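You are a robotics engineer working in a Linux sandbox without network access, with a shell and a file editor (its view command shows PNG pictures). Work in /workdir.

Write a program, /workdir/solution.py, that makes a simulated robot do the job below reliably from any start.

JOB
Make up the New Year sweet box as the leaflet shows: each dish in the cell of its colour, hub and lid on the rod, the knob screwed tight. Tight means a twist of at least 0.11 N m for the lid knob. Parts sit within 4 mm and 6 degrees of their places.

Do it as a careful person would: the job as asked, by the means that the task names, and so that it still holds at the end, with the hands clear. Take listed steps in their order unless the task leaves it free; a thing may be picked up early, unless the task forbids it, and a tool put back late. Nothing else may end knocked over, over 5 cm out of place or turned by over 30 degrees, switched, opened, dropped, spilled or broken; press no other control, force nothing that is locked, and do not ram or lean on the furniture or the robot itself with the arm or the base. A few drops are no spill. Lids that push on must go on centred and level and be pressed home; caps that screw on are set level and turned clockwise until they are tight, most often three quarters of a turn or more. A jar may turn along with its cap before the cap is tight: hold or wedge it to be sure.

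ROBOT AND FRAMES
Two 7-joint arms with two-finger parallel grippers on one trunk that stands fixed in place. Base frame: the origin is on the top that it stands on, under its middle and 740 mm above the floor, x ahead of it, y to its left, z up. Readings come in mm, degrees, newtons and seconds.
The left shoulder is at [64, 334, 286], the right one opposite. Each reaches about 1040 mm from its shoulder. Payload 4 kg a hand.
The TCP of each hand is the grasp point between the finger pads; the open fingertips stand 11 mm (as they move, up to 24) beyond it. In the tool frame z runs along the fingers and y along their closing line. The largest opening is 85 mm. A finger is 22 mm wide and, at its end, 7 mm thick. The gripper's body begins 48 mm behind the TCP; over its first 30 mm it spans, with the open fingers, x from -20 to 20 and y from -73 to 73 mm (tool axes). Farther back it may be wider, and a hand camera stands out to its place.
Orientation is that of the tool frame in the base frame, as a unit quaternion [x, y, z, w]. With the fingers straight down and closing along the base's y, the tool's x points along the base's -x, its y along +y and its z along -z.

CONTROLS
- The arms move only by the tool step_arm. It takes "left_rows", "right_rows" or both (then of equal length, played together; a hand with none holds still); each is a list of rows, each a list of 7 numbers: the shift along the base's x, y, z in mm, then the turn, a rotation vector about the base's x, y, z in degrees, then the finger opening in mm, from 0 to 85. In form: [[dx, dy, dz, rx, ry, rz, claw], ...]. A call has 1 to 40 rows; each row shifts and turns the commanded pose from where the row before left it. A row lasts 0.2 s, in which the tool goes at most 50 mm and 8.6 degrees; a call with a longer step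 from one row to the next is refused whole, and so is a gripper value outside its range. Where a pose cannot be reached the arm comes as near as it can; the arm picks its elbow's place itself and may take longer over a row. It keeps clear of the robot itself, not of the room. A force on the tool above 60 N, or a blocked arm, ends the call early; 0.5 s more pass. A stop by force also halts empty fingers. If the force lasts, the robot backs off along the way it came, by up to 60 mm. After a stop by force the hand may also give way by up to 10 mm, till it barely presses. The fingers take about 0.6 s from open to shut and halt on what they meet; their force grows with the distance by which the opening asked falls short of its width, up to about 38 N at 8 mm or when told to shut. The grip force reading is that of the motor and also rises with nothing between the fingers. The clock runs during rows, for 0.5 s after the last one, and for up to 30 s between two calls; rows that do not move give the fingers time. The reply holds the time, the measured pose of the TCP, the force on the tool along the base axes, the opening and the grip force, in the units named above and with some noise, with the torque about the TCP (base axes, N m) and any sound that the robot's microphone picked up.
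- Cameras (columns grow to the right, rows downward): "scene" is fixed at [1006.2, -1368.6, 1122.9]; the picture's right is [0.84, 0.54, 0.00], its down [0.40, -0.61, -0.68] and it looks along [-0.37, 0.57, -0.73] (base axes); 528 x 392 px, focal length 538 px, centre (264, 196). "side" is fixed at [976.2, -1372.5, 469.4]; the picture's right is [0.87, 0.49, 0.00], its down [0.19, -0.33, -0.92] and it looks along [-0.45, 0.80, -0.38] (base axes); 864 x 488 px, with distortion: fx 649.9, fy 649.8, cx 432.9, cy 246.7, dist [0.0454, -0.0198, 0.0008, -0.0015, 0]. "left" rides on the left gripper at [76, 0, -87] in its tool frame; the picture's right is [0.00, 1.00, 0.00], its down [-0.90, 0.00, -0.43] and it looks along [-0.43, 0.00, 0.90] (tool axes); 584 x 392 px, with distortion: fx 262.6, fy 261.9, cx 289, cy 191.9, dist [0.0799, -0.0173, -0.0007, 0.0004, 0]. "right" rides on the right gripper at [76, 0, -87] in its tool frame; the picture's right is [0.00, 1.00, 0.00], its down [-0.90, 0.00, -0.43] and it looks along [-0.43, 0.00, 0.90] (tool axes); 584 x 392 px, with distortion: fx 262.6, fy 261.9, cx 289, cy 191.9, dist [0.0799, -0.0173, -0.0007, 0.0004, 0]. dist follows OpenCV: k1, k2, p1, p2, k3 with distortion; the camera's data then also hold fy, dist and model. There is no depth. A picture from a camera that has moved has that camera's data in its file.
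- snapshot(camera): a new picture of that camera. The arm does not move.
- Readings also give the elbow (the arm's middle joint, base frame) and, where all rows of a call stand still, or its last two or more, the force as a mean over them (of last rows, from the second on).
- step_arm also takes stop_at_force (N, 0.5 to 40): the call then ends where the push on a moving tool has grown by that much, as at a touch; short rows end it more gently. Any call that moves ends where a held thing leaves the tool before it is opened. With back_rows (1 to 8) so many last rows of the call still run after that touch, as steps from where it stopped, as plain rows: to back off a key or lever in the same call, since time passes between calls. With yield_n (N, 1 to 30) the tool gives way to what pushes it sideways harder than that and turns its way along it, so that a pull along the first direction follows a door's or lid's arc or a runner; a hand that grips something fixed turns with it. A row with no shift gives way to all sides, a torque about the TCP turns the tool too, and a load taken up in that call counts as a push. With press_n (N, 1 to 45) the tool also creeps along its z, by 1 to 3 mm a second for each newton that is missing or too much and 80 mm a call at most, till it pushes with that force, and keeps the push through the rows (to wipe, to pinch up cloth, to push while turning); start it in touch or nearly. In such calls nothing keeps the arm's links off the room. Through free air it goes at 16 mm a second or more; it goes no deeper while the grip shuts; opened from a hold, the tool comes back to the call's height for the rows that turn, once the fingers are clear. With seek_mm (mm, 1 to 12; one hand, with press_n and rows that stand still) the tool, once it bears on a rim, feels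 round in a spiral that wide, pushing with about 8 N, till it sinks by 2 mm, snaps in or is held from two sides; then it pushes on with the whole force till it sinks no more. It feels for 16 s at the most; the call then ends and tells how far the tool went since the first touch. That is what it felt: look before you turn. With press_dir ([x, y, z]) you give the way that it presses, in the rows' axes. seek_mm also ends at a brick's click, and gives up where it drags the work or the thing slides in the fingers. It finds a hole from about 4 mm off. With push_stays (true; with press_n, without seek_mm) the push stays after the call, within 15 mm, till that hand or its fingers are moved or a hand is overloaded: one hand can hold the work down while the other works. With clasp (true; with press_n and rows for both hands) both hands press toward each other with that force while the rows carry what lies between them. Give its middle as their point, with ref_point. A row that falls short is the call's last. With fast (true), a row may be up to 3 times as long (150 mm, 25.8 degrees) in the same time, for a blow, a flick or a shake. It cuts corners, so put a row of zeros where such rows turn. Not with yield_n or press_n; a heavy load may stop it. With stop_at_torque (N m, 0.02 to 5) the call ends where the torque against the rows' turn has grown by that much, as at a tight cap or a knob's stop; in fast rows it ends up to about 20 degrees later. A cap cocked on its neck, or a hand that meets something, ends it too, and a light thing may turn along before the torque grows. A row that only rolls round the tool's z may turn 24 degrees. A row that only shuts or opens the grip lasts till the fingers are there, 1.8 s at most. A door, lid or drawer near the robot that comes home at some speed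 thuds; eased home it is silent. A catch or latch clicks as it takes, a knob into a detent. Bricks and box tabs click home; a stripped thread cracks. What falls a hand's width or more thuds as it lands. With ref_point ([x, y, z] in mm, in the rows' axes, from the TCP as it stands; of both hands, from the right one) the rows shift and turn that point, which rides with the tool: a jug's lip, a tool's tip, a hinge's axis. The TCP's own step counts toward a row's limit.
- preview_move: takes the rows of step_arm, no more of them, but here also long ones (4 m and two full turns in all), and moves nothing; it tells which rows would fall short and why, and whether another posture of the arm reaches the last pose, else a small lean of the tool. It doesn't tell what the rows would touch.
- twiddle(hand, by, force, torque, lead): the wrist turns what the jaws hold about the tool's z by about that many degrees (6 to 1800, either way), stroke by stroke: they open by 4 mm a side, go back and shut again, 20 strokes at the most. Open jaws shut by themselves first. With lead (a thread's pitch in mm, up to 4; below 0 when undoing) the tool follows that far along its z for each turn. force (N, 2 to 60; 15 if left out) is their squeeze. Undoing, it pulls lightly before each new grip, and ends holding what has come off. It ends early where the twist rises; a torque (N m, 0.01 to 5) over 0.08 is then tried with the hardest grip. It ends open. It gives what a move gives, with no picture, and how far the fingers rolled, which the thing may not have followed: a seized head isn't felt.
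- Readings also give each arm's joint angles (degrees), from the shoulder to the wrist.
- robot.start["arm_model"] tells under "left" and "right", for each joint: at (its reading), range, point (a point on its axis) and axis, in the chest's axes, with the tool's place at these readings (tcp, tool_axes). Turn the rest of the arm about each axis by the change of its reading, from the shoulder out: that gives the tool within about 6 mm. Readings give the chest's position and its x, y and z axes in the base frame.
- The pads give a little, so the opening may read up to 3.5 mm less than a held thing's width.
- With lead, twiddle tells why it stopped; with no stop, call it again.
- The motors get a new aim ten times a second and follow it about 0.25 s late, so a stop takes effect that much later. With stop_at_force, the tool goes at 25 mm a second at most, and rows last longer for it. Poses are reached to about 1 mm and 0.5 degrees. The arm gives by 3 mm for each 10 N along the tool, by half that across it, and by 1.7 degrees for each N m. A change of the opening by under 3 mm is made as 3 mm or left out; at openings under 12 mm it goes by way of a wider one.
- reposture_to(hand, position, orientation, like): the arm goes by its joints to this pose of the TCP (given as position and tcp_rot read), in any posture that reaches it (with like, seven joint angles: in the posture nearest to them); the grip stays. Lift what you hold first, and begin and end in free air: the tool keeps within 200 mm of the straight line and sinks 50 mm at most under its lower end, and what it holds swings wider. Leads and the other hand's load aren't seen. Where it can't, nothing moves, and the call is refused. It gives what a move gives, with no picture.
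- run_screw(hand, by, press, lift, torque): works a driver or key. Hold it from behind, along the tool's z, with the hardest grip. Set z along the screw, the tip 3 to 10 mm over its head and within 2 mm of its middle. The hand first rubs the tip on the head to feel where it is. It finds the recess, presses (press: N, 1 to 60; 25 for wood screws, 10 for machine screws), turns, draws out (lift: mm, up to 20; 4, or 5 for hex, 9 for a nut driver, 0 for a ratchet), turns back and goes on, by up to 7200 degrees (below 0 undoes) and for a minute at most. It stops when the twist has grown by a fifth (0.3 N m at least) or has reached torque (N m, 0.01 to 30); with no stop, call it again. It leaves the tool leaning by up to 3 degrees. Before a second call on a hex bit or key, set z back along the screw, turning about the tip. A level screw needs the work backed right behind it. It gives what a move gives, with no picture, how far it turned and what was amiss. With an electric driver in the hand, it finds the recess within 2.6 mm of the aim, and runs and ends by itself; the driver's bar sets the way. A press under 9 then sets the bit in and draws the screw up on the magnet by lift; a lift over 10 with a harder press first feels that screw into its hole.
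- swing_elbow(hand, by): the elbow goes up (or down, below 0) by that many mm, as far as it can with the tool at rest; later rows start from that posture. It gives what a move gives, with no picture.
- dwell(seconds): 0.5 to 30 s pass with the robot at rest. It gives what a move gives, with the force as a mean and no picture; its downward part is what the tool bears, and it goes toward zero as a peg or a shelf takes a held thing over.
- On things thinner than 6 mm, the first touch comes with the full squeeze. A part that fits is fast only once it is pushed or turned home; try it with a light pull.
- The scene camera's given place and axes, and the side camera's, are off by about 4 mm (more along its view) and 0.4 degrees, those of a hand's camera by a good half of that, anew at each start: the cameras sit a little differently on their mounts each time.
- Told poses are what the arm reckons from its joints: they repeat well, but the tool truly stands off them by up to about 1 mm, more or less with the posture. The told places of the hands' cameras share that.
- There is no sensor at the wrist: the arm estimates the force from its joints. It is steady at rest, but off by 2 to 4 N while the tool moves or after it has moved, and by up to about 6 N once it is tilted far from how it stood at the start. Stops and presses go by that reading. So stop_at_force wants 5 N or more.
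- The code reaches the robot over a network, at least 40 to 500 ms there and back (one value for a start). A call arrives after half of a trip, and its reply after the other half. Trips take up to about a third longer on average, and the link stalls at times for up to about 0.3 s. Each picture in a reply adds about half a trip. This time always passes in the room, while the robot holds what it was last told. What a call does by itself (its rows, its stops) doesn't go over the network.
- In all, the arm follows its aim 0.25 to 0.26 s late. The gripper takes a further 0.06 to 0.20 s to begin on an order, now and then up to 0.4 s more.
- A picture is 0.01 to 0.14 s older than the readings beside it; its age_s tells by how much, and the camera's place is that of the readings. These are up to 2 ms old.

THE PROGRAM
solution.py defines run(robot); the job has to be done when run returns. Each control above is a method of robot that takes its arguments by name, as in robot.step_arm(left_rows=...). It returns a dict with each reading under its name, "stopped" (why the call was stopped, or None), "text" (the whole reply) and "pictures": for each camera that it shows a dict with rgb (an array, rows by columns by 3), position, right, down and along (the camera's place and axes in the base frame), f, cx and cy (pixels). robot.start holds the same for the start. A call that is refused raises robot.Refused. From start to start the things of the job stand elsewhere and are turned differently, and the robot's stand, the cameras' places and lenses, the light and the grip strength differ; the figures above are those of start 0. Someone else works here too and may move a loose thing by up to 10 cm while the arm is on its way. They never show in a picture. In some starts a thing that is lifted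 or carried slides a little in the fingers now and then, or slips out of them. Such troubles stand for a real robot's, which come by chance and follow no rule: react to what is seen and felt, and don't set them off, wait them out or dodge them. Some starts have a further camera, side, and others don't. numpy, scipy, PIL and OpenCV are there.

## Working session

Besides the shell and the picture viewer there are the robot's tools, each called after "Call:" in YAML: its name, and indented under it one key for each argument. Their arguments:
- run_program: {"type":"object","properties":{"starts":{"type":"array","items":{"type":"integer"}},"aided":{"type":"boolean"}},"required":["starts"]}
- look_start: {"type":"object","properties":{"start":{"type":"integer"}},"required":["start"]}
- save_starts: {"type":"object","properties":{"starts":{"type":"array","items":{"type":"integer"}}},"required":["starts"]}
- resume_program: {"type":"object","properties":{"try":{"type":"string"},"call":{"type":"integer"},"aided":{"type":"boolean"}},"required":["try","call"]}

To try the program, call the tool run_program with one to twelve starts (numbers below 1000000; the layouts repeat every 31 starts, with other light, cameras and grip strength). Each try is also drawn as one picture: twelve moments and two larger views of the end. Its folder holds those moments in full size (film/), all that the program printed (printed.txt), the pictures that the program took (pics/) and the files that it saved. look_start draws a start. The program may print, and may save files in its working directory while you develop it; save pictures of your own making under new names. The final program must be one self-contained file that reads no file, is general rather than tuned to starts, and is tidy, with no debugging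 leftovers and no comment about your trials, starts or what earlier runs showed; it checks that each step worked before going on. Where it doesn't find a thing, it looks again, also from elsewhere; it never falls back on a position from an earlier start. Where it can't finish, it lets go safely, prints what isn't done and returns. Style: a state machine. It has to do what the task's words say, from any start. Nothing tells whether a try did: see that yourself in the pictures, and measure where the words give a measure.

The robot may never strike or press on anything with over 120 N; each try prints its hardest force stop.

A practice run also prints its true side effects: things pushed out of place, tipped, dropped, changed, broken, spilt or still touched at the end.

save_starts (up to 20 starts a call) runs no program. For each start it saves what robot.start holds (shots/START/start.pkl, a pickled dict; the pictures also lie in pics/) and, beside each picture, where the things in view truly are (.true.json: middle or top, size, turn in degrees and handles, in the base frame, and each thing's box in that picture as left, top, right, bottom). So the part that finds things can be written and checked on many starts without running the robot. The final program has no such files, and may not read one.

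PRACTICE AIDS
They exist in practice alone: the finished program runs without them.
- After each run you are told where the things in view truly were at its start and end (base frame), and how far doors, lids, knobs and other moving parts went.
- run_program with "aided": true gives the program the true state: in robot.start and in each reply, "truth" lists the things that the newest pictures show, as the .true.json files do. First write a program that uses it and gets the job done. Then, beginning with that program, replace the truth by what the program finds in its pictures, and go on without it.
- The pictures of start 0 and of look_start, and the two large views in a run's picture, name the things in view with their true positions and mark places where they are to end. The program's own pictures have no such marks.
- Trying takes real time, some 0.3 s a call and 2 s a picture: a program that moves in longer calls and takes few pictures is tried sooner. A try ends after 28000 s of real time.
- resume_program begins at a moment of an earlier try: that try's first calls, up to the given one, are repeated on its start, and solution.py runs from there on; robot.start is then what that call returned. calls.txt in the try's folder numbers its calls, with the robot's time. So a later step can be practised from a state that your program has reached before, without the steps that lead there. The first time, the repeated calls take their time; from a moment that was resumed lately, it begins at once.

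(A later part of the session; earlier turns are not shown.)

```bash
cd /workdir; f=runs/014_start26/verbose.txt; grep -n -B6 -A8 -E "slipped|shut to" $f | cut -c1-300; awk '/== review/,/== locate lid/' $f | grep -v "#" | cut -c1-200
```

```text
145-      fit resting_pose DISH [84, 87] (576.8 -245.7 0.6) yaw 52.8 tilt 0.7 q 0.81 n 221 m 0.77 moved 0.5/1.3 | true green  d [0.7 0.6 0.1] tilt 0 dyaw -0.2
146-      fit resting_pose DISH [84, 87] (577.2 -245.7 0.7) yaw 52.9 tilt 0.0 q 0.80 n 225 m 0.76 moved 0.1/0.1 | true green  d [0.8 0.6 0.2] tilt 0 dyaw -0.1
147-   #88 150s step[5] r [576.2, -249.0, 80.2] gap 38.0 F [1.8, 1.4, 0.5] q [-32, 50, -45, 99, 19, 33, 54] 
148-   #89 151s step[6] r [575.8, -248.7, 58.8] gap 38.0 F [1.2, 1.9, 0.6] q [-31, 52, -43, 100, 20, 30, 54] 
149-   #90 152s step[2] r [576.0, -249.0, 59.3] gap 38.0 F [1.1, 2.0, 0.6] q [-31, 52, -43, 100, 20, 30, 54] 
150-   #91 154s step[5] r [576.0, -249.0, 59.2] gap 0.0 F [1.0, 1.8, 0.5] q [-31, 52, -43, 100, 20, 30, 54] 
151:>> pick, green raisin dish: the fingers shut to 0 mm, not 15
152-== recover green raisin dish (call 91, 154s, real 191)
153-   #92 156s step[6] r [576.1, -249.1, 88.6] gap 0.0 F [0.9, 0.3, -0.8] q [-32, 49, -45, 99, 18, 33, 54] 
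154-   #93 158s step[7] r [575.9, -248.9, 124.1] gap 85.2 F [1.2, 2.1, -1.8] q [-33, 46, -48, 98, 16, 38, 55] 
155-== locate green raisin dish (call 93, 158s, real 194)
156-   #95 160s step[9] r [548.5, -294.1, 165.5] gap 85.2 F [0.0, 1.4, -0.9] q [-29, 36, -41, 96, 17, 49, 44] 
157-      sightings 1 green  (559.2 -301.1 -1.1) yaw 53.1 tilt 3.3 m 0.64 dt 0.03 true green  d [-0.4  0.3 -1.6] tilt 0 dyaw 0.1
158-   #98 163s step[8] r [527.4, -344.9, 162.4] gap 85.2 F [1.1, 1.3, 0.6] q [-36, 33, -40, 101, 15, 47, 45] 
159-      sightings 3 green  (559.9 -299.9 0.6) yaw 52.9 tilt 1.7 m 0.76 dt 0.03 true green  d [-0.3  1.   0.1] tilt 0 dyaw -0.1
--
225-   #146 239s step[5] r [447.3, -495.9, 85.0] gap 37.6 F [0.5, 0.7, 0.2] q [-51, 40, -41, 108, 36, 46, 78] 
226-   #147 240s step[6] r [447.0, -496.5, 63.3] gap 37.6 F [0.3, 0.8, 1.5] q [-49, 42, -39, 109, 39, 42, 76] 
227-   #148 242s step[2] r [447.0, -496.4, 63.3] gap 37.6 F [0.4, 0.6, 1.5] q [-49, 42, -39, 109, 39, 42, 76] 
228-   #149 243s step[5] r [447.0, -496.4, 63.3] gap 15.6 F [0.4, 0.7, 1.6] q [-49, 42, -39, 109, 39, 42, 76] 
229-== place red date dish (call 149, 243s, real 292)
230-   #151 245s step[39] r [448.8, -498.4, 148.2] gap 0.0 F [-0.9, 1.0, -0.1] q [-54, 34, -45, 104, 29, 55, 81] ['stopped in row 6 (right hand): the held thing left the tool; the commanded pose is now the measured one']
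231:>> place, red date dish: it slipped out of the fingers
232-== recover red date dish (call 151, 245s, real 294)
233-== locate red date dish (call 151, 245s, real 294)
234-   #153 248s step[9] r [435.4, -552.8, 172.2] gap 85.2 F [0.6, 1.4, -0.7] q [-69, 38, -50, 95, 19, 62, 93] 
235-      sightings 5 red da (429.2 -526.5 7.9) yaw 15.8 tilt 1.7 m 0.81 dt 0.08 true red da d [-0.2 -0.2 -0.6] tilt 0 dyaw -0.2
236-                  haw ca (518.8 -545.7 24.2) yaw 134.9 tilt 0.6 m 0.48 dt 0.30 true red da d [ 90.2 -20.1  15.7] tilt 0 dyaw 118.9
237-                  lotus  (568.0 -529.6 22.3) yaw 91.8 tilt 9.0 m 0.45 dt 0.01 true kumqua d [-78.6  74.1   7.5] tilt 0 dyaw 91.8
238-        unused [('DISH', [611.0, -645.0, 26.0], 0.49, [-0.3, 0.44]), ('DISH', [589.0, -621.0, 61.0], 0.46, [-0.27, 0.44])]
239-== pick red date dish (call 154, 248s, real 299)
--
362-   #243 396s step[5] r [298.7, -371.8, 87.0] gap 37.6 F [0.4, -0.5, 1.7] q [14, 20, 19, 138, 2, 28, -122] 
363-   #244 398s step[6] r [298.1, -371.6, 65.0] gap 37.6 F [0.2, 0.8, 2.1] q [12, 24, 18, 139, 0, 22, -120] 
364-   #245 399s step[2] r [298.3, -371.6, 65.2] gap 37.6 F [0.1, 1.0, 2.1] q [12, 24, 18, 139, 0, 22, -120] 
365-   #246 401s step[5] r [298.1, -371.4, 65.1] gap 15.6 F [0.7, 0.3, 0.9] q [12, 24, 17, 140, 0, 22, -120] 
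366-== place peanut dish (call 246, 401s, real 488)
367-   #248 405s step[37] r [451.1, -437.5, 142.3] gap 0.0 F [0.7, 1.5, 0.2] q [-12, 22, 0, 115, 7, 38, -41] ['stopped in row 18 (right hand): the held thing left the tool; the commanded pose is now the measured one']
368:>> place, peanut dish: it slipped out of the fingers
369-== recover peanut dish (call 248, 405s, real 494)
370-== locate peanut dish (call 248, 405s, real 494)
371-   #250 408s step[8] r [410.0, -403.3, 171.8] gap 85.2 F [1.3, -1.0, 0.2] q [-7, 11, -1, 124, 12, 35, -44] 
372-      sightings 1 peanut (433.7 -416.0 8.4) yaw -58.2 tilt 0.7 m 0.78 dt 0.01 true peanut d [ 0.6  0.5 -0.1] tilt 0 dyaw -0.2
373-== pick peanut dish (call 251, 408s, real 498)
374-   #253 411s step[9] r [434.4, -415.8, 114.2] gap 85.2 F [1.3, 0.7, 0.4] q [-15, 26, -2, 114, 2, 41, -32] 
375-      fit pick DISH [254] (433.7 -416.6 8.0) yaw -58.1 tilt 0.4 q 0.87 n 131 m 0.80 moved 0.7/0.5 | true peanut d [ 0.4  0.2 -0.5] tilt 0 dyaw -0.1
376-      fit resting_pose DISH [251, 254] (433.6 -416.6 7.9) yaw -58.1 tilt 0.7 q 0.85 n 245 m 0.81 moved 0.7/0.6 | true peanut d [ 0.4  0.3 -0.6] tilt 0 dyaw -0.1
== review lid (call 270, 439s, real 542)
      fit follow_tray TRAY [273] (577.4 -604.6 8.2) yaw 2.3 tilt 0.0 q 0.75 n 217 m 0.71 moved 0.5/0.7 | true round  d [0.4 0.4 0.2] tilt 0
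      fit sits_well HUB [273] (576.8 -604.9 14.2) yaw 2.3 tilt 1.7 q 0.86 n 74 m 0.74 moved 0.7/1.7 | true centre d [ 0.4  0.3 -0.3] tilt 0
      fit sits_well DISH [273] (644.3 -604.6 13.2) yaw 0.1 tilt 0.5 q 0.86 n 149 m 0.79 moved 2.8/2.2 | true kumqua d [ 0.5  0.6 -1.3] tilt 0 dyaw 0.1
      fit sits_well DISH [273] (624.9 -650.3 15.0) yaw -42.4 tilt 2.2 q 0.73 n 140 m 0.67 moved 1.8/2.2 | true green  d [1.1 1.4 0.5] tilt 0 dyaw 2.6
      fit sits_well DISH [273] (577.7 -672.2 14.0) yaw -90.1 tilt 0.2 q 0.88 n 148 m 0.81 moved 2.5/2.3 | true melon  d [ 0.7  0.7 -0.5] tilt 0 dyaw -0.1
      fit sits_well DISH [273] (530.2 -653.2 13.8) yaw -135.1 tilt 0.6 q 0.90 n 148 m 0.83 moved 2.0/2.4 | true red da d [ 0.6  0.5 -0.7] tilt 0 dyaw -0.1
      fit sits_well DISH [273] (510.7 -605.3 13.8) yaw -180.0 tilt 0.5 q 0.91 n 148 m 0.84 moved 2.0/2.3 | true haw ca d [ 0.4  0.9 -0.7] tilt 0 dyaw 0.0
      fit sits_well DISH [273] (530.0 -558.1 13.7) yaw 134.9 tilt 1.1 q 0.86 n 148 m 0.79 moved 2.1/2.6 | true dried  d [-0.4  0.7 -0.8] tilt 0 dyaw -0.1
      fit sits_well DISH [273] (577.8 -537.9 13.5) yaw 90.2 tilt 0.2 q 0.87 n 149 m 0.80 moved 3.1/2.0 | true lotus  d [ 0.7  0.4 -1. ] tilt 0 dyaw 0.2
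== check lotus seed dish (call 273, 442s, real 547)
      fit follow_tray TRAY [274] (577.4 -604.6 8.3) yaw 2.3 tilt 0.0 q 0.75 n 226 m 0.71 moved 0.3/0.1 | true round  d [0.4 0.4 0.3] tilt 0
      fit sits_well DISH [274] (577.8 -537.8 13.3) yaw 90.2 tilt 0.1 q 0.87 n 148 m 0.80 moved 3.3/2.2 | true lotus  d [ 0.8  0.4 -1.2] tilt 0 dyaw 0.2
      fit sits_well DISH [277] (577.5 -538.5 14.4) yaw 90.4 tilt 0.7 q 0.88 n 121 m 0.80 moved 2.9/2.1 | true lotus  d [ 0.7 -0.1 -0.1] tilt 0 dyaw 0.4
>> lotus seed dish is in place
== review lid (call 277, 448s, real 555)
      fit follow_tray TRAY [280] (577.6 -604.5 8.3) yaw 2.3 tilt 0.0 q 0.71 n 230 m 0.67 moved 0.4/0.0 | true round  d [0.6 0.5 0.3] tilt 0
      fit sits_well HUB [280] (577.6 -604.1 14.2) yaw 2.3 tilt 1.2 q 0.88 n 70 m 0.75 moved 0.4/1.2 | true centre d [ 0.7  0.4 -0.3] tilt 0
      fit sits_well DISH [280] (640.9 -602.7 15.8) yaw 0.3 tilt 1.1 q 0.68 n 142 m 0.62 moved 3.8/2.4 | true kumqua d [-2.5  2.1  1.3] tilt 0 dyaw 0.3
== check kumquat dish (call 280, 451s, real 559)
      fit follow_tray TRAY [281] (577.6 -604.5 8.4) yaw 2.3 tilt 0.0 q 0.71 n 224 m 0.68 moved 0.4/0.1 | true round  d [0.6 0.5 0.4] tilt 0
      fit sits_well DISH [281] (644.4 -604.4 13.4) yaw 0.1 tilt 0.2 q 0.85 n 149 m 0.79 moved 2.7/2.2 | true kumqua d [ 0.7  0.7 -1.1] tilt 0 dyaw 0.1
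>> kumquat dish is in place
== review lid (call 281, 451s, real 561)
      fit follow_tray TRAY [284] (577.5 -604.4 8.1) yaw 2.4 tilt 0.0 q 0.70 n 228 m 0.67 moved 0.2/0.1 | true round  d [0.5 0.6 0.1] tilt 0
      fit sits_well HUB [284] (577.5 -603.8 13.8) yaw 2.4 tilt 1.5 q 0.87 n 73 m 0.75 moved 0.6/1.5 | true centre d [ 0.6  0.5 -0.7] tilt 0
      fit sits_well DISH [284] (643.4 -602.1 14.9) yaw 2.3 tilt 2.5 q 0.68 n 140 m 0.63 moved 1.3/2.5 | true kumqua d [-0.   1.9  0.4] tilt 0 dyaw 2.3
      fit sits_well DISH [284] (623.3 -650.2 13.5) yaw -44.8 tilt 1.0 q 0.69 n 144 m 0.63 moved 3.4/2.4 | true green  d [-0.1  2.7 -1. ] tilt 0 dyaw 0.2
== check green raisin dish (call 284, 454s, real 564)
      fit follow_tray TRAY [285] (577.5 -604.4 8.2) yaw 2.4 tilt 0.0 q 0.72 n 220 m 0.68 moved 0.2/0.0 | true round  d [0.5 0.6 0.2] tilt 0
      fit sits_well DISH [285] (623.7 -650.4 13.1) yaw -44.7 tilt 1.3 q 0.71 n 142 m 0.65 moved 3.2/2.5 | true green  d [-0.1  2.7 -1.4] tilt 0 dyaw 0.3
      fit sits_well DISH [288] (624.9 -650.2 15.4) yaw -43.7 tilt 1.7 q 0.65 n 120 m 0.58 moved 2.2/2.0 | true green  d [1.6 1.8 0.9] tilt 0 dyaw 1.3
>> green raisin dish is in place
== review lid (call 288, 460s, real 573)
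      fit follow_tray TRAY [291] (577.5 -604.5 8.4) yaw 2.4 tilt 0.0 q 0.72 n 232 m 0.69 moved 0.4/0.0 | true round  d [0.5 0.5 0.4] tilt 0
      fit sits_well HUB [291] (578.0 -604.1 14.5) yaw 2.4 tilt 1.6 q 0.88 n 73 m 0.76 moved 0.6/1.6 | true centre d [ 0.5  0.4 -0. ] tilt 0
      fit sits_well DISH [291] (643.3 -602.4 14.9) yaw 2.5 tilt 2.4 q 0.72 n 141 m 0.66 moved 1.3/2.4 | true kumqua d [-0.   1.7  0.4] tilt 0 dyaw 2.5
      fit sits_well DISH [291] (624.0 -650.6 18.0) yaw -44.9 tilt 1.6 q 0.78 n 145 m 0.71 moved 4.6/2.8 | true green  d [0.  2.5 3.5] tilt 0 dyaw 0.1
== check green raisin dish (call 291, 464s, real 577)
      fit follow_tray TRAY [292] (577.5 -604.6 8.5) yaw 2.5 tilt 0.0 q 0.73 n 224 m 0.69 moved 0.5/0.0 | true round  d [0.5 0.4 0.5] tilt 0
      fit sits_well DISH [292] (624.0 -650.7 18.1) yaw -44.9 tilt 1.6 q 0.78 n 145 m 0.71 moved 4.7/2.8 | true green  d [0.  2.4 3.6] tilt 0 dyaw 0.1
      fit sits_well DISH [295] (624.7 -652.6 15.2) yaw -44.8 tilt 1.4 q 0.84 n 131 m 0.77 moved 3.6/2.7 | true green  d [1.  0.5 0.7] tilt 0 dyaw 0.2
>> check, green raisin dish: it does not sit in its place
== recover green raisin dish (call 295, 470s, real 585)
== locate green raisin dish (call 295, 470s, real 585)
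      sightings 20 green  (623.2 -652.7 14.6) yaw -45.3 tilt 2.3 m 0.75 dt 0.02 true green  d [0.4 0.5 0.1] tilt 0 dyaw -0.3
        unused [('DISH', [582.0, -671.0, 28.0], 0.72, [0.1, 0.01]), ('DISH', [538.0, -563.0, 27.0], 0.63, [-0.02, -0.49]), ('DISH', [575.0, -546.0, 26.0], 0.57, [0.44, 0.52]), ('DISH', [628.0, -560.0,
== pick green raisin dish (call 298, 472s, real 590)
      fit pick DISH [301] (623.5 -652.2 14.1) yaw -44.9 tilt 1.0 q 0.80 n 131 m 0.73 moved 0.7/1.5 | true green  d [ 0.3  0.4 -0.4] tilt 0 dyaw 0.1
      fit resting_pose DISH [298, 301] (623.8 -652.3 14.4) yaw -45.0 tilt 0.7 q 0.85 n 223 m 0.80 moved 0.7/1.6 | true green  d [ 0.5  0.4 -0.1] tilt 0 dyaw -0.0
      fit resting_pose DISH [298, 301] (624.1 -652.1 14.4) yaw -45.1 tilt 0.0 q 0.85 n 223 m 0.80 moved 0.1/0.0 | true green  d [ 0.5  0.4 -0.1] tilt 0 dyaw -0.1
== place green raisin dish (call 305, 483s, real 606)
      fit held_pose DISH [308] (627.4 -649.9 103.7) yaw -42.2 tilt 0.2 q 0.81 n 83 m 0.71 moved 0.4/0.3 | true green  d [0.8 0.8 0.2] tilt 0 dyaw -0.2
      fit held_pose DISH [308] (627.2 -650.0 103.5) yaw -42.1 tilt 0.8 q 0.82 n 83 m 0.72 moved 0.4/0.9 | true green  d [0.8 0.8 0. ] tilt 0 dyaw -0.1
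      fit follow_tray TRAY [308] (577.3 -604.6 8.2) yaw 2.7 tilt 0.0 q 0.79 n 104 m 0.71 moved 0.3/0.2 | true round  d [0.3 0.5 0.2] tilt 0
      fit held_pose DISH [313] (625.3 -652.6 14.6) yaw -43.5 tilt 0.5 q 0.92 n 65 m 0.77 moved 1.0/1.0 | true green  d [0.5 1.  0.1] tilt 2 dyaw 0.5
      fit held_pose DISH [313] (625.5 -652.6 14.7) yaw -43.6 tilt 0.9 q 0.93 n 64 m 0.78 moved 1.3/1.3 | true green  d [0.6 1.  0.2] tilt 2 dyaw 0.4
== check green raisin dish (call 316, 501s, real 633)
      fit follow_tray TRAY [317] (577.2 -604.7 8.2) yaw 2.7 tilt 0.0 q 0.75 n 92 m 0.67 moved 0.3/0.0 | true round  d [0.2 0.2 0.2] tilt 0
      fit sits_well DISH [317] (624.9 -652.2 14.2) yaw -44.3 tilt 0.9 q 0.90 n 118 m 0.81 moved 3.0/2.2 | true green  d [ 0.6  0.7 -0.3] tilt 0 dyaw -0.3
      fit sits_well DISH [320] (624.8 -652.1 13.9) yaw -44.5 tilt 0.6 q 0.88 n 125 m 0.80 moved 3.1/2.3 | true green  d [ 0.5  0.5 -0.6] tilt 0 dyaw -0.5
>> check, green raisin dish: it does not sit in its place
== recover green raisin dish (call 320, 507s, real 639)
== locate green raisin dish (call 320, 507s, real 639)
      sightings 20 green  (624.5 -652.4 14.2) yaw -44.4 tilt 2.1 m 0.67 dt 0.05 true green  d [ 0.6  0.7 -0.3] tilt 0 dyaw -0.4
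        unused [('DISH', [535.0, -565.0, 26.0], 0.59, [-0.01, -0.5]), ('DISH', [531.0, -650.0, 26.0], 0.55, [0.65, 0.02]), ('DISH', [540.0, -566.0, 36.0], 0.56, [0.41, -0.23]), ('DISH', [581.0, -665.0
== pick green raisin dish (call 323, 510s, real 645)
      fit pick DISH [326] (624.7 -652.3 13.7) yaw -44.6 tilt 1.1 q 0.85 n 131 m 0.77 moved 0.6/1.0 | true green  d [ 0.6  0.5 -0.8] tilt 0 dyaw -0.6
      fit resting_pose DISH [323, 326] (624.8 -652.1 14.0) yaw -44.5 tilt 1.0 q 0.79 n 233 m 0.75 moved 0.5/1.1 | true green  d [ 0.6  0.6 -0.5] tilt 0 dyaw -0.5
      fit resting_pose DISH [323, 326] (625.2 -651.8 14.1) yaw -44.4 tilt 0.0 q 0.78 n 233 m 0.74 moved 0.1/0.1 | true green  d [ 0.7  0.7 -0.4] tilt 0 dyaw -0.4
== place green raisin dish (call 330, 522s, real 658)
      fit held_pose DISH [333] (626.2 -649.8 103.6) yaw -42.4 tilt 0.2 q 0.85 n 85 m 0.74 moved 0.5/0.3 | true green  d [0.6 0.7 0.1] tilt 0 dyaw -0.4
      fit held_pose DISH [333] (626.4 -649.8 103.7) yaw -42.3 tilt 0.7 q 0.86 n 84 m 0.75 moved 0.3/0.8 | true green  d [0.5 0.7 0.2] tilt 0 dyaw -0.3
      fit follow_tray TRAY [333] (577.3 -604.7 8.2) yaw 2.1 tilt 0.0 q 0.80 n 134 m 0.73 moved 0.3/0.7 | true round  d [0.3 0.3 0.2] tilt 0
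      fit held_pose DISH [336] (625.6 -652.0 15.4) yaw -43.8 tilt 1.6 q 0.76 n 76 m 0.65 moved 1.5/2.0 | true green  d [ 0.2  1.2 -0.1] tilt 3 dyaw 0.2
      fit held_pose DISH [336] (625.3 -652.3 15.6) yaw -43.9 tilt 2.4 q 0.80 n 80 m 0.70 moved 1.9/2.8 | true green  d [0.2 1.1 0.1] tilt 3 dyaw 0.1
== check green raisin dish (call 339, 538s, real 682)
      fit follow_tray TRAY [340] (577.2 -604.7 8.3) yaw 2.0 tilt 0.0 q 0.79 n 125 m 0.72 moved 0.3/0.1 | true round  d [0.2 0.3 0.3] tilt 0
      fit sits_well DISH [340] (625.3 -652.3 13.6) yaw -44.9 tilt 0.8 q 0.87 n 131 m 0.79 moved 2.3/2.0 | true green  d [-0.1  0.5 -0.9] tilt 0 dyaw 0.1
>> green raisin dish is in place
== review lid (call 340, 538s, real 683)
      fit follow_tray TRAY [343] (577.3 -604.5 8.2) yaw 2.0 tilt 0.0 q 0.73 n 228 m 0.69 moved 0.3/0.0 | true round  d [0.3 0.5 0.2] tilt 0
      fit sits_well HUB [343] (576.9 -605.0 14.8) yaw 2.0 tilt 1.7 q 0.84 n 74 m 0.72 moved 0.8/1.7 | true centre d [0.4 0.5 0.3] tilt 0
      fit sits_well DISH [343] (645.5 -605.1 14.0) yaw 1.5 tilt 1.1 q 0.88 n 143 m 0.81 moved 3.2/1.2 | true kumqua d [ 0.9  0.3 -0.5] tilt 0 dyaw -0.5
== check kumquat dish (call 343, 541s, real 686)
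      fit follow_tray TRAY [344] (577.4 -604.5 8.3) yaw 1.9 tilt 0.0 q 0.72 n 229 m 0.68 moved 0.3/0.1 | true round  d [0.4 0.5 0.3] tilt 0
      fit sits_well DISH [344] (645.4 -605.0 14.1) yaw 1.5 tilt 1.1 q 0.87 n 142 m 0.80 moved 3.0/1.1 | true kumqua d [ 0.8  0.3 -0.4] tilt 0 dyaw -0.5
      fit sits_well DISH [347] (644.7 -602.7 19.4) yaw 2.2 tilt 3.2 q 0.72 n 126 m 0.64 moved 5.2/3.2 | true kumqua d [0.9 1.4 4.9] tilt 0 dyaw 0.2
>> check, kumquat dish: it does not sit in its place
== recover kumquat dish (call 347, 547s, real 692)
== locate kumquat dish (call 347, 547s, real 692)
      sightings 18 kumqua (644.3 -604.3 15.1) yaw 1.9 tilt 2.3 m 0.71 dt 0.04 true kumqua d [0.5 0.8 0.6] tilt 0 dyaw -0.1
        unused [('DISH', [625.0, -562.0, 25.0], 0.65, [-0.42, -0.4]), ('DISH', [583.0, -541.0, 28.0], 0.62, [0.51, 0.53]), ('DISH', [516.0, -610.0, 27.0], 0.6, [0.3, -0.14]), ('DISH', [631.0, -557.0, 
== pick kumquat dish (call 350, 549s, real 696)
      fit pick DISH [353] (645.2 -604.8 14.3) yaw 1.8 tilt 1.0 q 0.82 n 132 m 0.75 moved 1.3/1.5 | true kumqua d [ 0.7  0.4 -0.2] tilt 0 dyaw -0.2
      fit resting_pose DISH [350, 353] (644.8 -604.7 14.1) yaw 1.8 tilt 1.5 q 0.83 n 220 m 0.79 moved 1.2/1.0 | true kumqua d [ 0.6  0.5 -0.4] tilt 0 dyaw -0.2
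      fit resting_pose DISH [350, 353] (645.5 -604.3 13.9) yaw 1.7 tilt 0.0 q 0.80 n 220 m 0.76 moved 0.2/0.2 | true kumqua d [ 0.7  0.7 -0.6] tilt 0 dyaw -0.3
== place kumquat dish (call 357, 561s, real 709)
      fit held_pose DISH [360] (644.7 -602.1 104.3) yaw 1.6 tilt 0.1 q 0.86 n 77 m 0.74 moved 0.4/0.6 | true kumqua d [ 0.8  0.9 -0.2] tilt 0 dyaw -0.4
      fit held_pose DISH [360] (644.7 -602.5 104.7) yaw 1.8 tilt 0.6 q 0.85 n 88 m 0.74 moved 0.9/0.8 | true kumqua d [0.9 0.7 0.2] tilt 0 dyaw -0.2
      fit follow_tray TRAY [360] (577.4 -604.6 8.0) yaw 1.6 tilt 0.0 q 0.78 n 104 m 0.70 moved 0.1/0.3 | true round  d [0.4 0.4 0. ] tilt 0
      fit held_pose DISH [366] (644.7 -603.9 15.1) yaw 0.8 tilt 0.9 q 0.85 n 72 m 0.72 moved 1.1/1.2 | true kumqua d [ 0.7  0.4 -0.4] tilt 3 dyaw -0.2
      fit held_pose DISH [366] (644.8 -604.4 15.2) yaw 1.0 tilt 1.8 q 0.86 n 74 m 0.74 moved 1.6/1.9 | true kumqua d [ 0.7  0.2 -0.3] tilt 3 dyaw -0.0
== check kumquat dish (call 369, 581s, real 736)
      fit follow_tray TRAY [370] (577.7 -604.8 7.9) yaw 2.5 tilt 0.0 q 0.69 n 131 m 0.63 moved 0.4/0.8 | true round  d [ 0.7  0.2 -0.1] tilt 0
      fit sits_well DISH [370] (643.6 -602.3 18.7) yaw 0.5 tilt 4.2 q 0.83 n 124 m 0.74 moved 4.9/4.6 | true kumqua d [0.2 0.7 4.2] tilt 0 dyaw 0.5
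      fit sits_well DISH [373] (644.1 -603.8 13.8) yaw 0.1 tilt 0.9 q 0.88 n 135 m 0.81 moved 1.9/2.5 | true kumqua d [-0.3  0.2 -0.6] tilt 0 dyaw 0.1
>> kumquat dish is in place
== review lid (call 373, 586s, real 742)
      fit follow_tray TRAY [376] (577.3 -604.6 8.3) yaw 2.4 tilt 0.0 q 0.70 n 232 m 0.67 moved 0.5/0.1 | true round  d [0.3 0.4 0.3] tilt 0
      fit sits_well HUB [376] (577.1 -604.5 14.6) yaw 2.4 tilt 1.1 q 0.87 n 70 m 0.74 moved 0.4/1.1 | true centre d [0.5 0.3 0.1] tilt 0
      fit sits_well DISH [376] (645.2 -604.0 13.6) yaw -0.0 tilt 0.4 q 0.86 n 149 m 0.79 moved 2.6/2.5 | true kumqua d [ 0.4  0.1 -0.9] tilt 0 dyaw -0.0
      fit sits_well DISH [376] (625.5 -651.0 15.2) yaw -45.1 tilt 1.3 q 0.81 n 149 m 0.75 moved 1.9/2.9 | true green  d [0.2 1.  0.7] tilt 0 dyaw -0.1
      fit sits_well DISH [376] (577.7 -672.1 14.2) yaw -90.0 tilt 0.1 q 0.88 n 149 m 0.81 moved 2.6/2.5 | true melon  d [-0.3  0.7 -0.3] tilt 0 dyaw -0.0
      fit sits_well DISH [376] (530.2 -653.3 13.9) yaw -135.0 tilt 0.4 q 0.88 n 149 m 0.82 moved 2.1/2.5 | true red da d [ 0.6  0.4 -0.6] tilt 0 dyaw -0.0
      fit sits_well DISH [376] (510.7 -605.4 14.0) yaw -180.0 tilt 0.5 q 0.91 n 148 m 0.84 moved 2.1/2.4 | true haw ca d [ 0.5 -0.2 -0.5] tilt 0 dyaw 0.0
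      fit sits_well DISH [376] (530.0 -558.1 13.6) yaw 135.0 tilt 0.9 q 0.85 n 149 m 0.78 moved 2.4/2.7 | true dried  d [-0.4  0.7 -0.9] tilt 0 dyaw -0.0
      fit sits_well DISH [376] (577.7 -537.9 13.7) yaw 90.3 tilt 0.2 q 0.87 n 146 m 0.80 moved 3.3/2.1 | true lotus  d [ 0.7  0.4 -0.8] tilt 0 dyaw 0.3
== check lotus seed dish (call 376, 589s, real 746)
      fit follow_tray TRAY [377] (577.3 -604.6 8.4) yaw 2.5 tilt 0.0 q 0.71 n 230 m 0.68 moved 0.4/0.1 | true round  d [0.3 0.4 0.4] tilt 0
      fit sits_well DISH [377] (577.8 -537.9 13.8) yaw 90.3 tilt 0.1 q 0.87 n 145 m 0.80 moved 3.4/2.2 | true lotus  d [ 0.7  0.4 -0.7] tilt 0 dyaw 0.3
      fit sits_well DISH [380] (577.4 -538.4 14.1) yaw 90.6 tilt 0.8 q 0.87 n 119 m 0.78 moved 3.0/2.1 | true lotus  d [ 0.6  0.  -0.4] tilt 0 dyaw 0.6
>> lotus seed dish is in place
== review lid (call 380, 595s, real 752)
      fit follow_tray TRAY [383] (577.4 -604.3 8.1) yaw 2.5 tilt 0.0 q 0.68 n 228 m 0.64 moved 0.4/0.0 | true round  d [0.4 0.7 0.1] tilt 0
      fit sits_well HUB [383] (577.2 -604.8 14.2) yaw 2.5 tilt 1.5 q 0.86 n 70 m 0.73 moved 0.6/1.5 | true centre d [ 0.7  0.5 -0.3] tilt 0
      fit sits_well DISH [383] (645.2 -603.9 13.9) yaw 0.0 tilt 0.6 q 0.86 n 149 m 0.80 moved 2.7/2.5 | true kumqua d [ 0.6  0.3 -0.6] tilt 0 dyaw 0.0
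      fit sits_well DISH [383] (625.6 -650.9 15.1) yaw -45.1 tilt 1.4 q 0.80 n 143 m 0.73 moved 2.0/2.9 | true green  d [0.3 1.2 0.6] tilt 0 dyaw -0.1
      fit sits_well DISH [383] (577.9 -672.1 13.9) yaw -90.1 tilt 0.3 q 0.89 n 149 m 0.82 moved 2.7/2.6 | true melon  d [ 0.   0.7 -0.6] tilt 0 dyaw -0.1
      fit sits_well DISH [383] (530.0 -653.2 13.0) yaw -135.1 tilt 0.1 q 0.88 n 149 m 0.81 moved 2.6/2.5 | true red da d [ 0.6  0.4 -1.5] tilt 0 dyaw -0.1
      fit sits_well DISH [383] (510.9 -604.9 14.2) yaw -180.0 tilt 0.1 q 0.92 n 149 m 0.85 moved 2.2/2.4 | true haw ca d [ 0.7  0.1 -0.3] tilt 0 dyaw 0.0
      fit sits_well DISH [383] (530.3 -557.9 13.8) yaw 135.2 tilt 0.6 q 0.91 n 149 m 0.83 moved 2.4/2.4 | true dried  d [-0.1  0.8 -0.7] tilt 0 dyaw 0.2
      fit sits_well DISH [383] (577.7 -538.0 14.1) yaw 90.4 tilt 0.6 q 0.90 n 146 m 0.83 moved 3.2/2.2 | true lotus  d [ 0.8  0.4 -0.4] tilt 0 dyaw 0.4
== check lotus seed dish (call 383, 598s, real 756)
      fit follow_tray TRAY [384] (577.4 -604.3 8.2) yaw 2.2 tilt 0.0 q 0.68 n 224 m 0.65 moved 0.2/0.3 | true round  d [0.4 0.7 0.2] tilt 0
      fit sits_well DISH [384] (577.7 -538.1 14.4) yaw 90.4 tilt 0.6 q 0.91 n 150 m 0.83 moved 2.9/1.9 | true lotus  d [ 0.8  0.3 -0.1] tilt 0 dyaw 0.4
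>> lotus seed dish is in place
== review lid (call 384, 598s, real 758)
      fit follow_tray TRAY [387] (577.5 -604.4 8.1) yaw 2.4 tilt 0.0 q 0.67 n 233 m 0.64 moved 0.2/0.2 | true round  d [0.5 0.6 0.1] tilt 0
      fit sits_well HUB [387] (577.2 -604.3 14.1) yaw 2.4 tilt 1.0 q 0.87 n 70 m 0.74 moved 0.3/1.0 | true centre d [ 0.6  0.5 -0.4] tilt 0
      fit sits_well DISH [387] (645.2 -603.8 13.4) yaw -0.0 tilt 0.4 q 0.87 n 149 m 0.80 moved 2.5/2.4 | true kumqua d [ 0.5  0.3 -1.1] tilt 0 dyaw -0.0
      fit sits_well DISH [387] (625.7 -650.9 14.4) yaw -45.0 tilt 1.4 q 0.82 n 148 m 0.75 moved 1.6/2.8 | true green  d [ 0.3  1.1 -0.1] tilt 0 dyaw -0.0
      fit sits_well DISH [387] (577.8 -672.1 13.5) yaw -90.0 tilt 0.4 q 0.89 n 148 m 0.82 moved 2.8/2.4 | true melon  d [-0.1  0.7 -1. ] tilt 0 dyaw -0.0
      fit sits_well DISH [387] (529.9 -653.1 12.6) yaw -135.1 tilt 0.0 q 0.88 n 149 m 0.81 moved 2.8/2.5 | true red da d [ 0.5  0.4 -1.9] tilt 0 dyaw -0.1
      fit sits_well DISH [387] (511.0 -604.9 14.1) yaw -180.0 tilt 0.1 q 0.92 n 149 m 0.85 moved 2.3/2.4 | true haw ca d [ 0.8  0.1 -0.4] tilt 0 dyaw 0.0
      fit sits_well DISH [387] (530.4 -558.0 13.7) yaw 135.2 tilt 0.6 q 0.91 n 150 m 0.84 moved 2.5/2.3 | true dried  d [-0.1  0.7 -0.8] tilt 0 dyaw 0.2
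      fit sits_well DISH [387] (577.6 -538.0 13.8) yaw 90.3 tilt 0.5 q 0.91 n 147 m 0.84 moved 2.9/2.2 | true lotus  d [ 0.7  0.4 -0.7] tilt 0 dyaw 0.3
      fit sits_well DISH [387] (622.8 -556.7 15.3) yaw 48.5 tilt 2.8 q 0.67 n 140 m 0.61 moved 1.9/3.0 | true peanut d [-0.6  1.5  0.8] tilt 0 dyaw 3.5
== locate lid (call 387, 602s, real 762)
```

```bash
cd /workdir; cat src/1_geometry.py src/2_shapes.py
```

```text
"""Makes up the New Year sweet box: hub, eight dishes, lid and knob, in the leaflet's order.

Every part is found by matching a model of its edges to the pictures, taken by its stem, measured
again in the hand, set down by touch and checked from above. Lengths are mm, angles degrees, and a
pose is a 4 x 4 matrix in the base frame.
"""
from dataclasses import dataclass
from enum import Enum, auto

import cv2
import numpy as np
from scipy.linalg import block_diag
from scipy.ndimage import maximum_filter
from scipy.optimize import least_squares, linear_sum_assignment
from scipy.spatial.transform import Rotation

UP = np.array([0.0, 0.0, 1.0])


# ---------------------------------------------------------------------------------------- geometry

def pose_of(position=(0, 0, 0), turn=(0, 0, 0)):
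    """A pose from a position and a rotation vector or matrix."""
    turn = np.array(turn, float)
    pose = np.eye(4)
    pose[:3, :3] = turn if turn.ndim == 2 else cv2.Rodrigues(np.radians(turn))[0]
    pose[:3, 3] = position
    return pose


def upright(position, yaw=0.0):
    return pose_of(position, (0, 0, yaw))


def inverse(pose):
    return pose_of(-pose[:3, :3].T @ pose[:3, 3], pose[:3, :3].T)


def carry_points(pose, points):
    return np.asarray(points, float) @ pose[:3, :3].T + pose[:3, 3]


def shifted(pose, shift):
    return pose_of(shift) @ pose


def nudged(pose, step, pivot):
    """The pose turned about a pivot and shifted; step is (shift, rotation vector) in base axes."""
    return pose_of(pivot + step[:3], step[3:]) @ shifted(pose, -pivot)


def turn_between(first, second):
    return Rotation.from_matrix(second[:3, :3] @ first[:3, :3].T).as_rotvec(degrees=True)


def distance(first, second):
    return float(np.linalg.norm(first[:3, 3] - second[:3, 3]))


def apart(first, second):
    """The distance between two poses as seen from above."""
    return float(np.linalg.norm(first[:2, 3] - second[:2, 3]))


def excess(value, limit, scale):
    """A cost that is nothing up to the limit and grows with the square beyond it."""
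    return max(0.0, (value - limit) / scale) ** 2


def angle_between(first, second):
    return float(np.degrees(np.arccos(np.clip(first @ second, -1, 1))))


def tilt_of(pose):
    return angle_between(pose[:3, 2], UP)


def bearing(vector):
    return float(np.degrees(np.arctan2(vector[1], vector[0])))


def heading(angle):
    return np.array([np.cos(np.radians(angle)), np.sin(np.radians(angle)), 0.0])


def wrapped(angle):
    return (angle + 180) % 360 - 180


def with_axis(pose, axis):
    """The pose turned the shortest way so that its z runs along the axis."""
    hinge = np.cross(pose[:3, 2], axis)
    turn = hinge / max(np.linalg.norm(hinge), 1e-9) * angle_between(pose[:3, 2], axis)
    return nudged(pose, np.r_[0, 0, 0, turn], pose[:3, 3])


# ------------------------------------------------------------------------------------------ shapes
# An edge is a row of six numbers: a point and the direction in which the edge runs there.

def arc_edges(radius, z, count, span=360.0, centre_x=0.0):
    angles = np.radians(span * ((np.arange(count) + 0.5) / count - 0.5))
    cos, sin, zero = np.cos(angles), np.sin(angles), np.zeros(count)
    return np.c_[centre_x + radius * cos, radius * sin, zero + z, -sin, cos, zero]


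def line_edges(start, end, count):
    start, run = np.array(start, float), np.subtract(end, start)
    shares = (np.arange(count)[:, None] + 1) / (count + 1)
    return np.c_[start + shares * run, np.tile(run / np.linalg.norm(run), (count, 1))]


def turned_edges(edges, yaw):
    turn = upright((0, 0, 0), yaw)
    return np.c_[carry_points(turn, edges[:, :3]), carry_points(turn, edges[:, 3:])]


def wedge(inner, outer, inset, z, apex_x=0.0, count=13):
    """Edges and corners (anticlockwise) of an eighth of a ring whose sides are set in."""
    half = np.radians(22.5)
    nose = (inner - inset / np.sin(half)) * np.tan(half)
    span = half - np.arcsin(inset / outer)
    back = np.linspace(-span, span, 7)
    corners = np.vstack([[inner, nose], [inner, -nose], outer * np.c_[np.cos(back), np.sin(back)]])
    corners[:, 0] += apex_x
    sides = [line_edges([*corners[i], z], [*corners[j], z], n)
             for i, j, n in ((0, 1, count // 3), (1, 2, count), (0, -1, count))]
    return np.vstack(sides + [arc_edges(outer, z, count, 1.9 * np.degrees(span), apex_x)]), corners


def prism(corners, bottom, top):
    """A convex upright solid as rows of (outward normal, offset)."""
    run = np.roll(corners, -1, axis=0) - corners
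    normals = np.c_[run[:, 1], -run[:, 0]] / np.linalg.norm(run, axis=1)[:, None]
    walls = np.c_[normals, np.zeros(len(run)), (normals * corners).sum(1)]
    return np.vstack([walls, [0, 0, 1, top], [0, 0, -1, -bottom]])


@dataclass(frozen=True)
class Stem:
    """The round piece by which a part is held, and the height that the fingertips keep above."""
    radius: float
    bottom: float
    top: float
    keep_above: float


@dataclass(frozen=True, eq=False)
class Shape:
    """A thing's model; its origin is the foot of its stem's axis."""
    edges: np.ndarray
    plan: np.ndarray            # the edges by which it is told from straight above, all at one height
    radius: float
    height: float
    deck: float = 0.0           # the height of its body, above which only the stem rises
    symmetry: float = 0.0       # the turn after which it looks the same; 0 for a round thing
    rings: tuple = ()           # solids of revolution: inner radius, outer radius, bottom, top
    prisms: tuple = ()
    dome: tuple = ()            # half an ellipsoid: radius, bottom, top
    paint: np.ndarray = None    # points that have its colour
    stem: Stem = None

    def outline(self, eye):
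        """All edges that an eye in the shape's own frame could see, with those of round faces."""
        edges = [self.edges]
        away = np.hypot(eye[0], eye[1])
        for inner, radius, bottom, top in self.rings:
            if inner == 0 and away > 1.5 * radius:
                for side in (-1, 1):
                    x, y, _ = radius * heading(bearing(eye) + side * np.degrees(np.arccos(radius / away)))
                    edges.append(line_edges((x, y, bottom), (x, y, top), 4))
        if self.dome:
            radius, bottom, top = self.dome
            axes = np.array([radius, radius, top - bottom])
            sight = (eye - bottom * UP) / axes
            across = heading(bearing(sight) + 90)
            over = np.cross(sight, across) / np.linalg.norm(sight)
            angles = np.linspace(0.1, np.pi - 0.1, 16)[:, None]
            points = sight / (sight @ sight) + across * np.cos(angles) + over * np.sin(angles)
            runs = (over * np.cos(angles) - across * np.sin(angles)) * axes
            edges.append(np.c_[points * axes + bottom * UP, runs / np.linalg.norm(runs, axis=1)[:, None]])
        return np.vstack(edges)

    def hides(self, points, eye, skin=0.3):
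        """Which points the shape hides from the eye, all in its own frame."""
        hidden = np.zeros(len(points), bool)
        rays = eye - points + 1e-9
        for inner, outer, bottom, top in self.rings:
            cuts = (np.array([[bottom + skin], [top - skin]]) - points[:, 2]) / rays[:, 2]
            enter, leave = cuts.min(0).clip(0, 1), cuts.max(0).clip(0, 1)
            nearest = -(points[:, :2] * rays[:, :2]).sum(1) / (rays[:, :2] ** 2).sum(1)
            near, first, last = (np.hypot(*(points[:, :2] + share[:, None] * rays[:, :2]).T)
                                 for share in (nearest.clip(enter, leave), enter, leave))
            hidden |= (leave > enter) & (near < outer - skin) & (np.maximum(first, last) > inner + skin)
        for faces in self.prisms:
            slopes = rays @ faces[:, :3].T
            cuts = (faces[:, 3] - skin - points @ faces[:, :3].T) / slopes
            enter = np.where(slopes < 0, cuts, 0).max(1).clip(0, 1)
            hidden |= enter < np.where(slopes > 0, cuts, 1).min(1).clip(0, 1)
        if self.dome:
            radius, bottom, top = self.dome
            starts, runs = np.array([points - bottom * UP, rays]) / (radius, radius, top - bottom)
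            shares = (-(starts * runs).sum(1) / (runs ** 2).sum(1)).clip(0, 1)
            hidden |= (shares > 0) & (np.linalg.norm(starts + shares[:, None] * runs, axis=1) < 0.98)
        return hidden

    def columns(self, pose):
        """Upright cylinders that enclose it, as rows of x, y, radius and top."""
        lean = np.sin(np.radians(min(tilt_of(pose), 90)))
        rows = []
        for radius, z in ((self.radius, self.deck), (self.stem.radius, self.height)):
            x, y, top = carry_points(pose, z * UP)
            rows.append((x, y, radius, top + radius * lean))
        return rows


CELL_RADIUS = 66.8      # from the rod to the stem of a dish in its cell
TRAY_FLOOR, TRAY_RIM, ROD_TOP = 6.0, 34.0, 84.0


def make_dish():
    rim, corners = wedge(31.8, 100, 1.9, 29, -CELL_RADIUS)
    middle = wedge(32.9, 98.9, 3.0, 29, -CELL_RADIUS)[0]
    edges = [rim, wedge(34, 97.8, 4.1, 29, -CELL_RADIUS)[0], wedge(31.8, 100, 1.9, 3, -CELL_RADIUS)[0],
             arc_edges(7.7, 46.4, 16)]
    edges += [line_edges((*corners[i], 3), (*corners[i], 29), 4) for i in (0, 1, 2, -1)]
    paint = [middle, arc_edges(2, 46.6, 12), arc_edges(4.5, 46.6, 24)]
    return Shape(np.vstack(edges), middle, 46, 47, 29, 360, rings=((0, 7.4, 30, 46.4),),
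                 prisms=(prism(corners, 3, 29),), paint=np.vstack(paint)[:, :3], stem=Stem(7.7, 29.5, 46.5, 31.5))


def make_hub():
    top = arc_edges(28.6, 28, 40)
    edges = [top, arc_edges(28.6, 0, 40), arc_edges(10.7, 28, 16), arc_edges(10.7, 49.4, 20), arc_edges(3.6, 49.4, 10)]
    paint = [arc_edges(20, 28, 24), arc_edges(28.6, 14, 24)]
    return Shape(np.vstack(edges), top, 29, 49, 28, rings=((0, 28.6, 0, 28), (0, 10.7, 28, 49.4)),
                 paint=np.vstack(paint)[:, :3], stem=Stem(11, 28, 49, 30.5))


def make_lid():
    edges = [arc_edges(radius, z, 48) for radius in (101.8, 106.8) for z in (0, 4.9)]
    edges += [arc_edges(15.7, 22.2, 24), arc_edges(15.7, 39.7, 24), arc_edges(3.5, 39.7, 12)]
    paint = [arc_edges(104.3, 4.9, 30), arc_edges(10, 39.7, 15)]
    return Shape(np.vstack(edges), arc_edges(104.3, 3, 90), 107, 40, 22,
                 rings=((101.8, 106.8, 0, 4.9), (0, 15.7, 22.2, 39.7)),
                 paint=np.vstack(paint)[:, :3], stem=Stem(15.5, 22, 40, 24.5))


def make_knob():
    edges = [arc_edges(8.5, 0.3, 18), arc_edges(8.5, 6.8, 10), arc_edges(14.6, 6.8, 28), arc_edges(14.6, 16, 18)]
    paint = [arc_edges(9, 21.2, 12), arc_edges(15.1, 11, 16)]
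    return Shape(np.vstack(edges), arc_edges(15, 12, 24), 15, 22, 16, rings=((0, 8.5, 0.3, 6.8), (0, 14.6, 6.8, 16)),
                 dome=(15, 13, 22.8), paint=np.vstack(paint)[:, :3], stem=Stem(14.8, 7, 16, 3.5))


def make_tray():
    patch = wedge(35, 99, 4.5, 6.3, count=7)[0]
    bead = [turned_edges(line_edges((38, side, 15.7), (100, side, 15.7), 6), 22.5) for side in (-1, 1)]
    wall = carry_points(upright((0, 0, 0), 22.5), [(36, -1, 0), (102, -1, 0), (102, 1, 0), (36, 1, 0)])
    yaws = range(0, 360, 45)
    edges = [turned_edges(np.vstack([patch] + bead), yaw) for yaw in yaws]
    edges += [arc_edges(107, 33.8, 72), arc_edges(101.9, 33.8, 72)]
    walls = tuple(prism(carry_points(upright((0, 0, 0), yaw), wall)[:, :2], 0, 15.7) for yaw in yaws)
    return Shape(np.vstack(edges), np.vstack([turned_edges(patch, yaw) for yaw in yaws]), 107, ROD_TOP,
                 TRAY_RIM, 45, rings=((101.9, 107, 0, 33.8),), prisms=walls, stem=Stem(3, TRAY_FLOOR, ROD_TOP, 0))


MAT_HALF, MAT_TOP = np.array([400.0, 165.0]), 8.0


def make_mat():
    corners = [(x * MAT_HALF[0], y * MAT_HALF[1], 0) for x, y in ((-1, -1), (1, -1), (1, 1), (-1, 1))]
    edges = np.vstack([line_edges(corners[i - 1], corners[i], 90 if i % 2 else 50) for i in range(4)])
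    return Shape(edges, edges, float(np.hypot(*MAT_HALF)), 0, symmetry=180)


DISH, HUB, LID, KNOB, TRAY, MAT = make_dish(), make_hub(), make_lid(), make_knob(), make_tray(), make_mat()
CELL_PAINT = np.vstack([arc_edges(radius, TRAY_FLOOR + 0.3, 7, 26, -CELL_RADIUS) for radius in (50, 56, 90, 94)])[:, :3]
CELL_PAINT -= TRAY_FLOOR * UP
```

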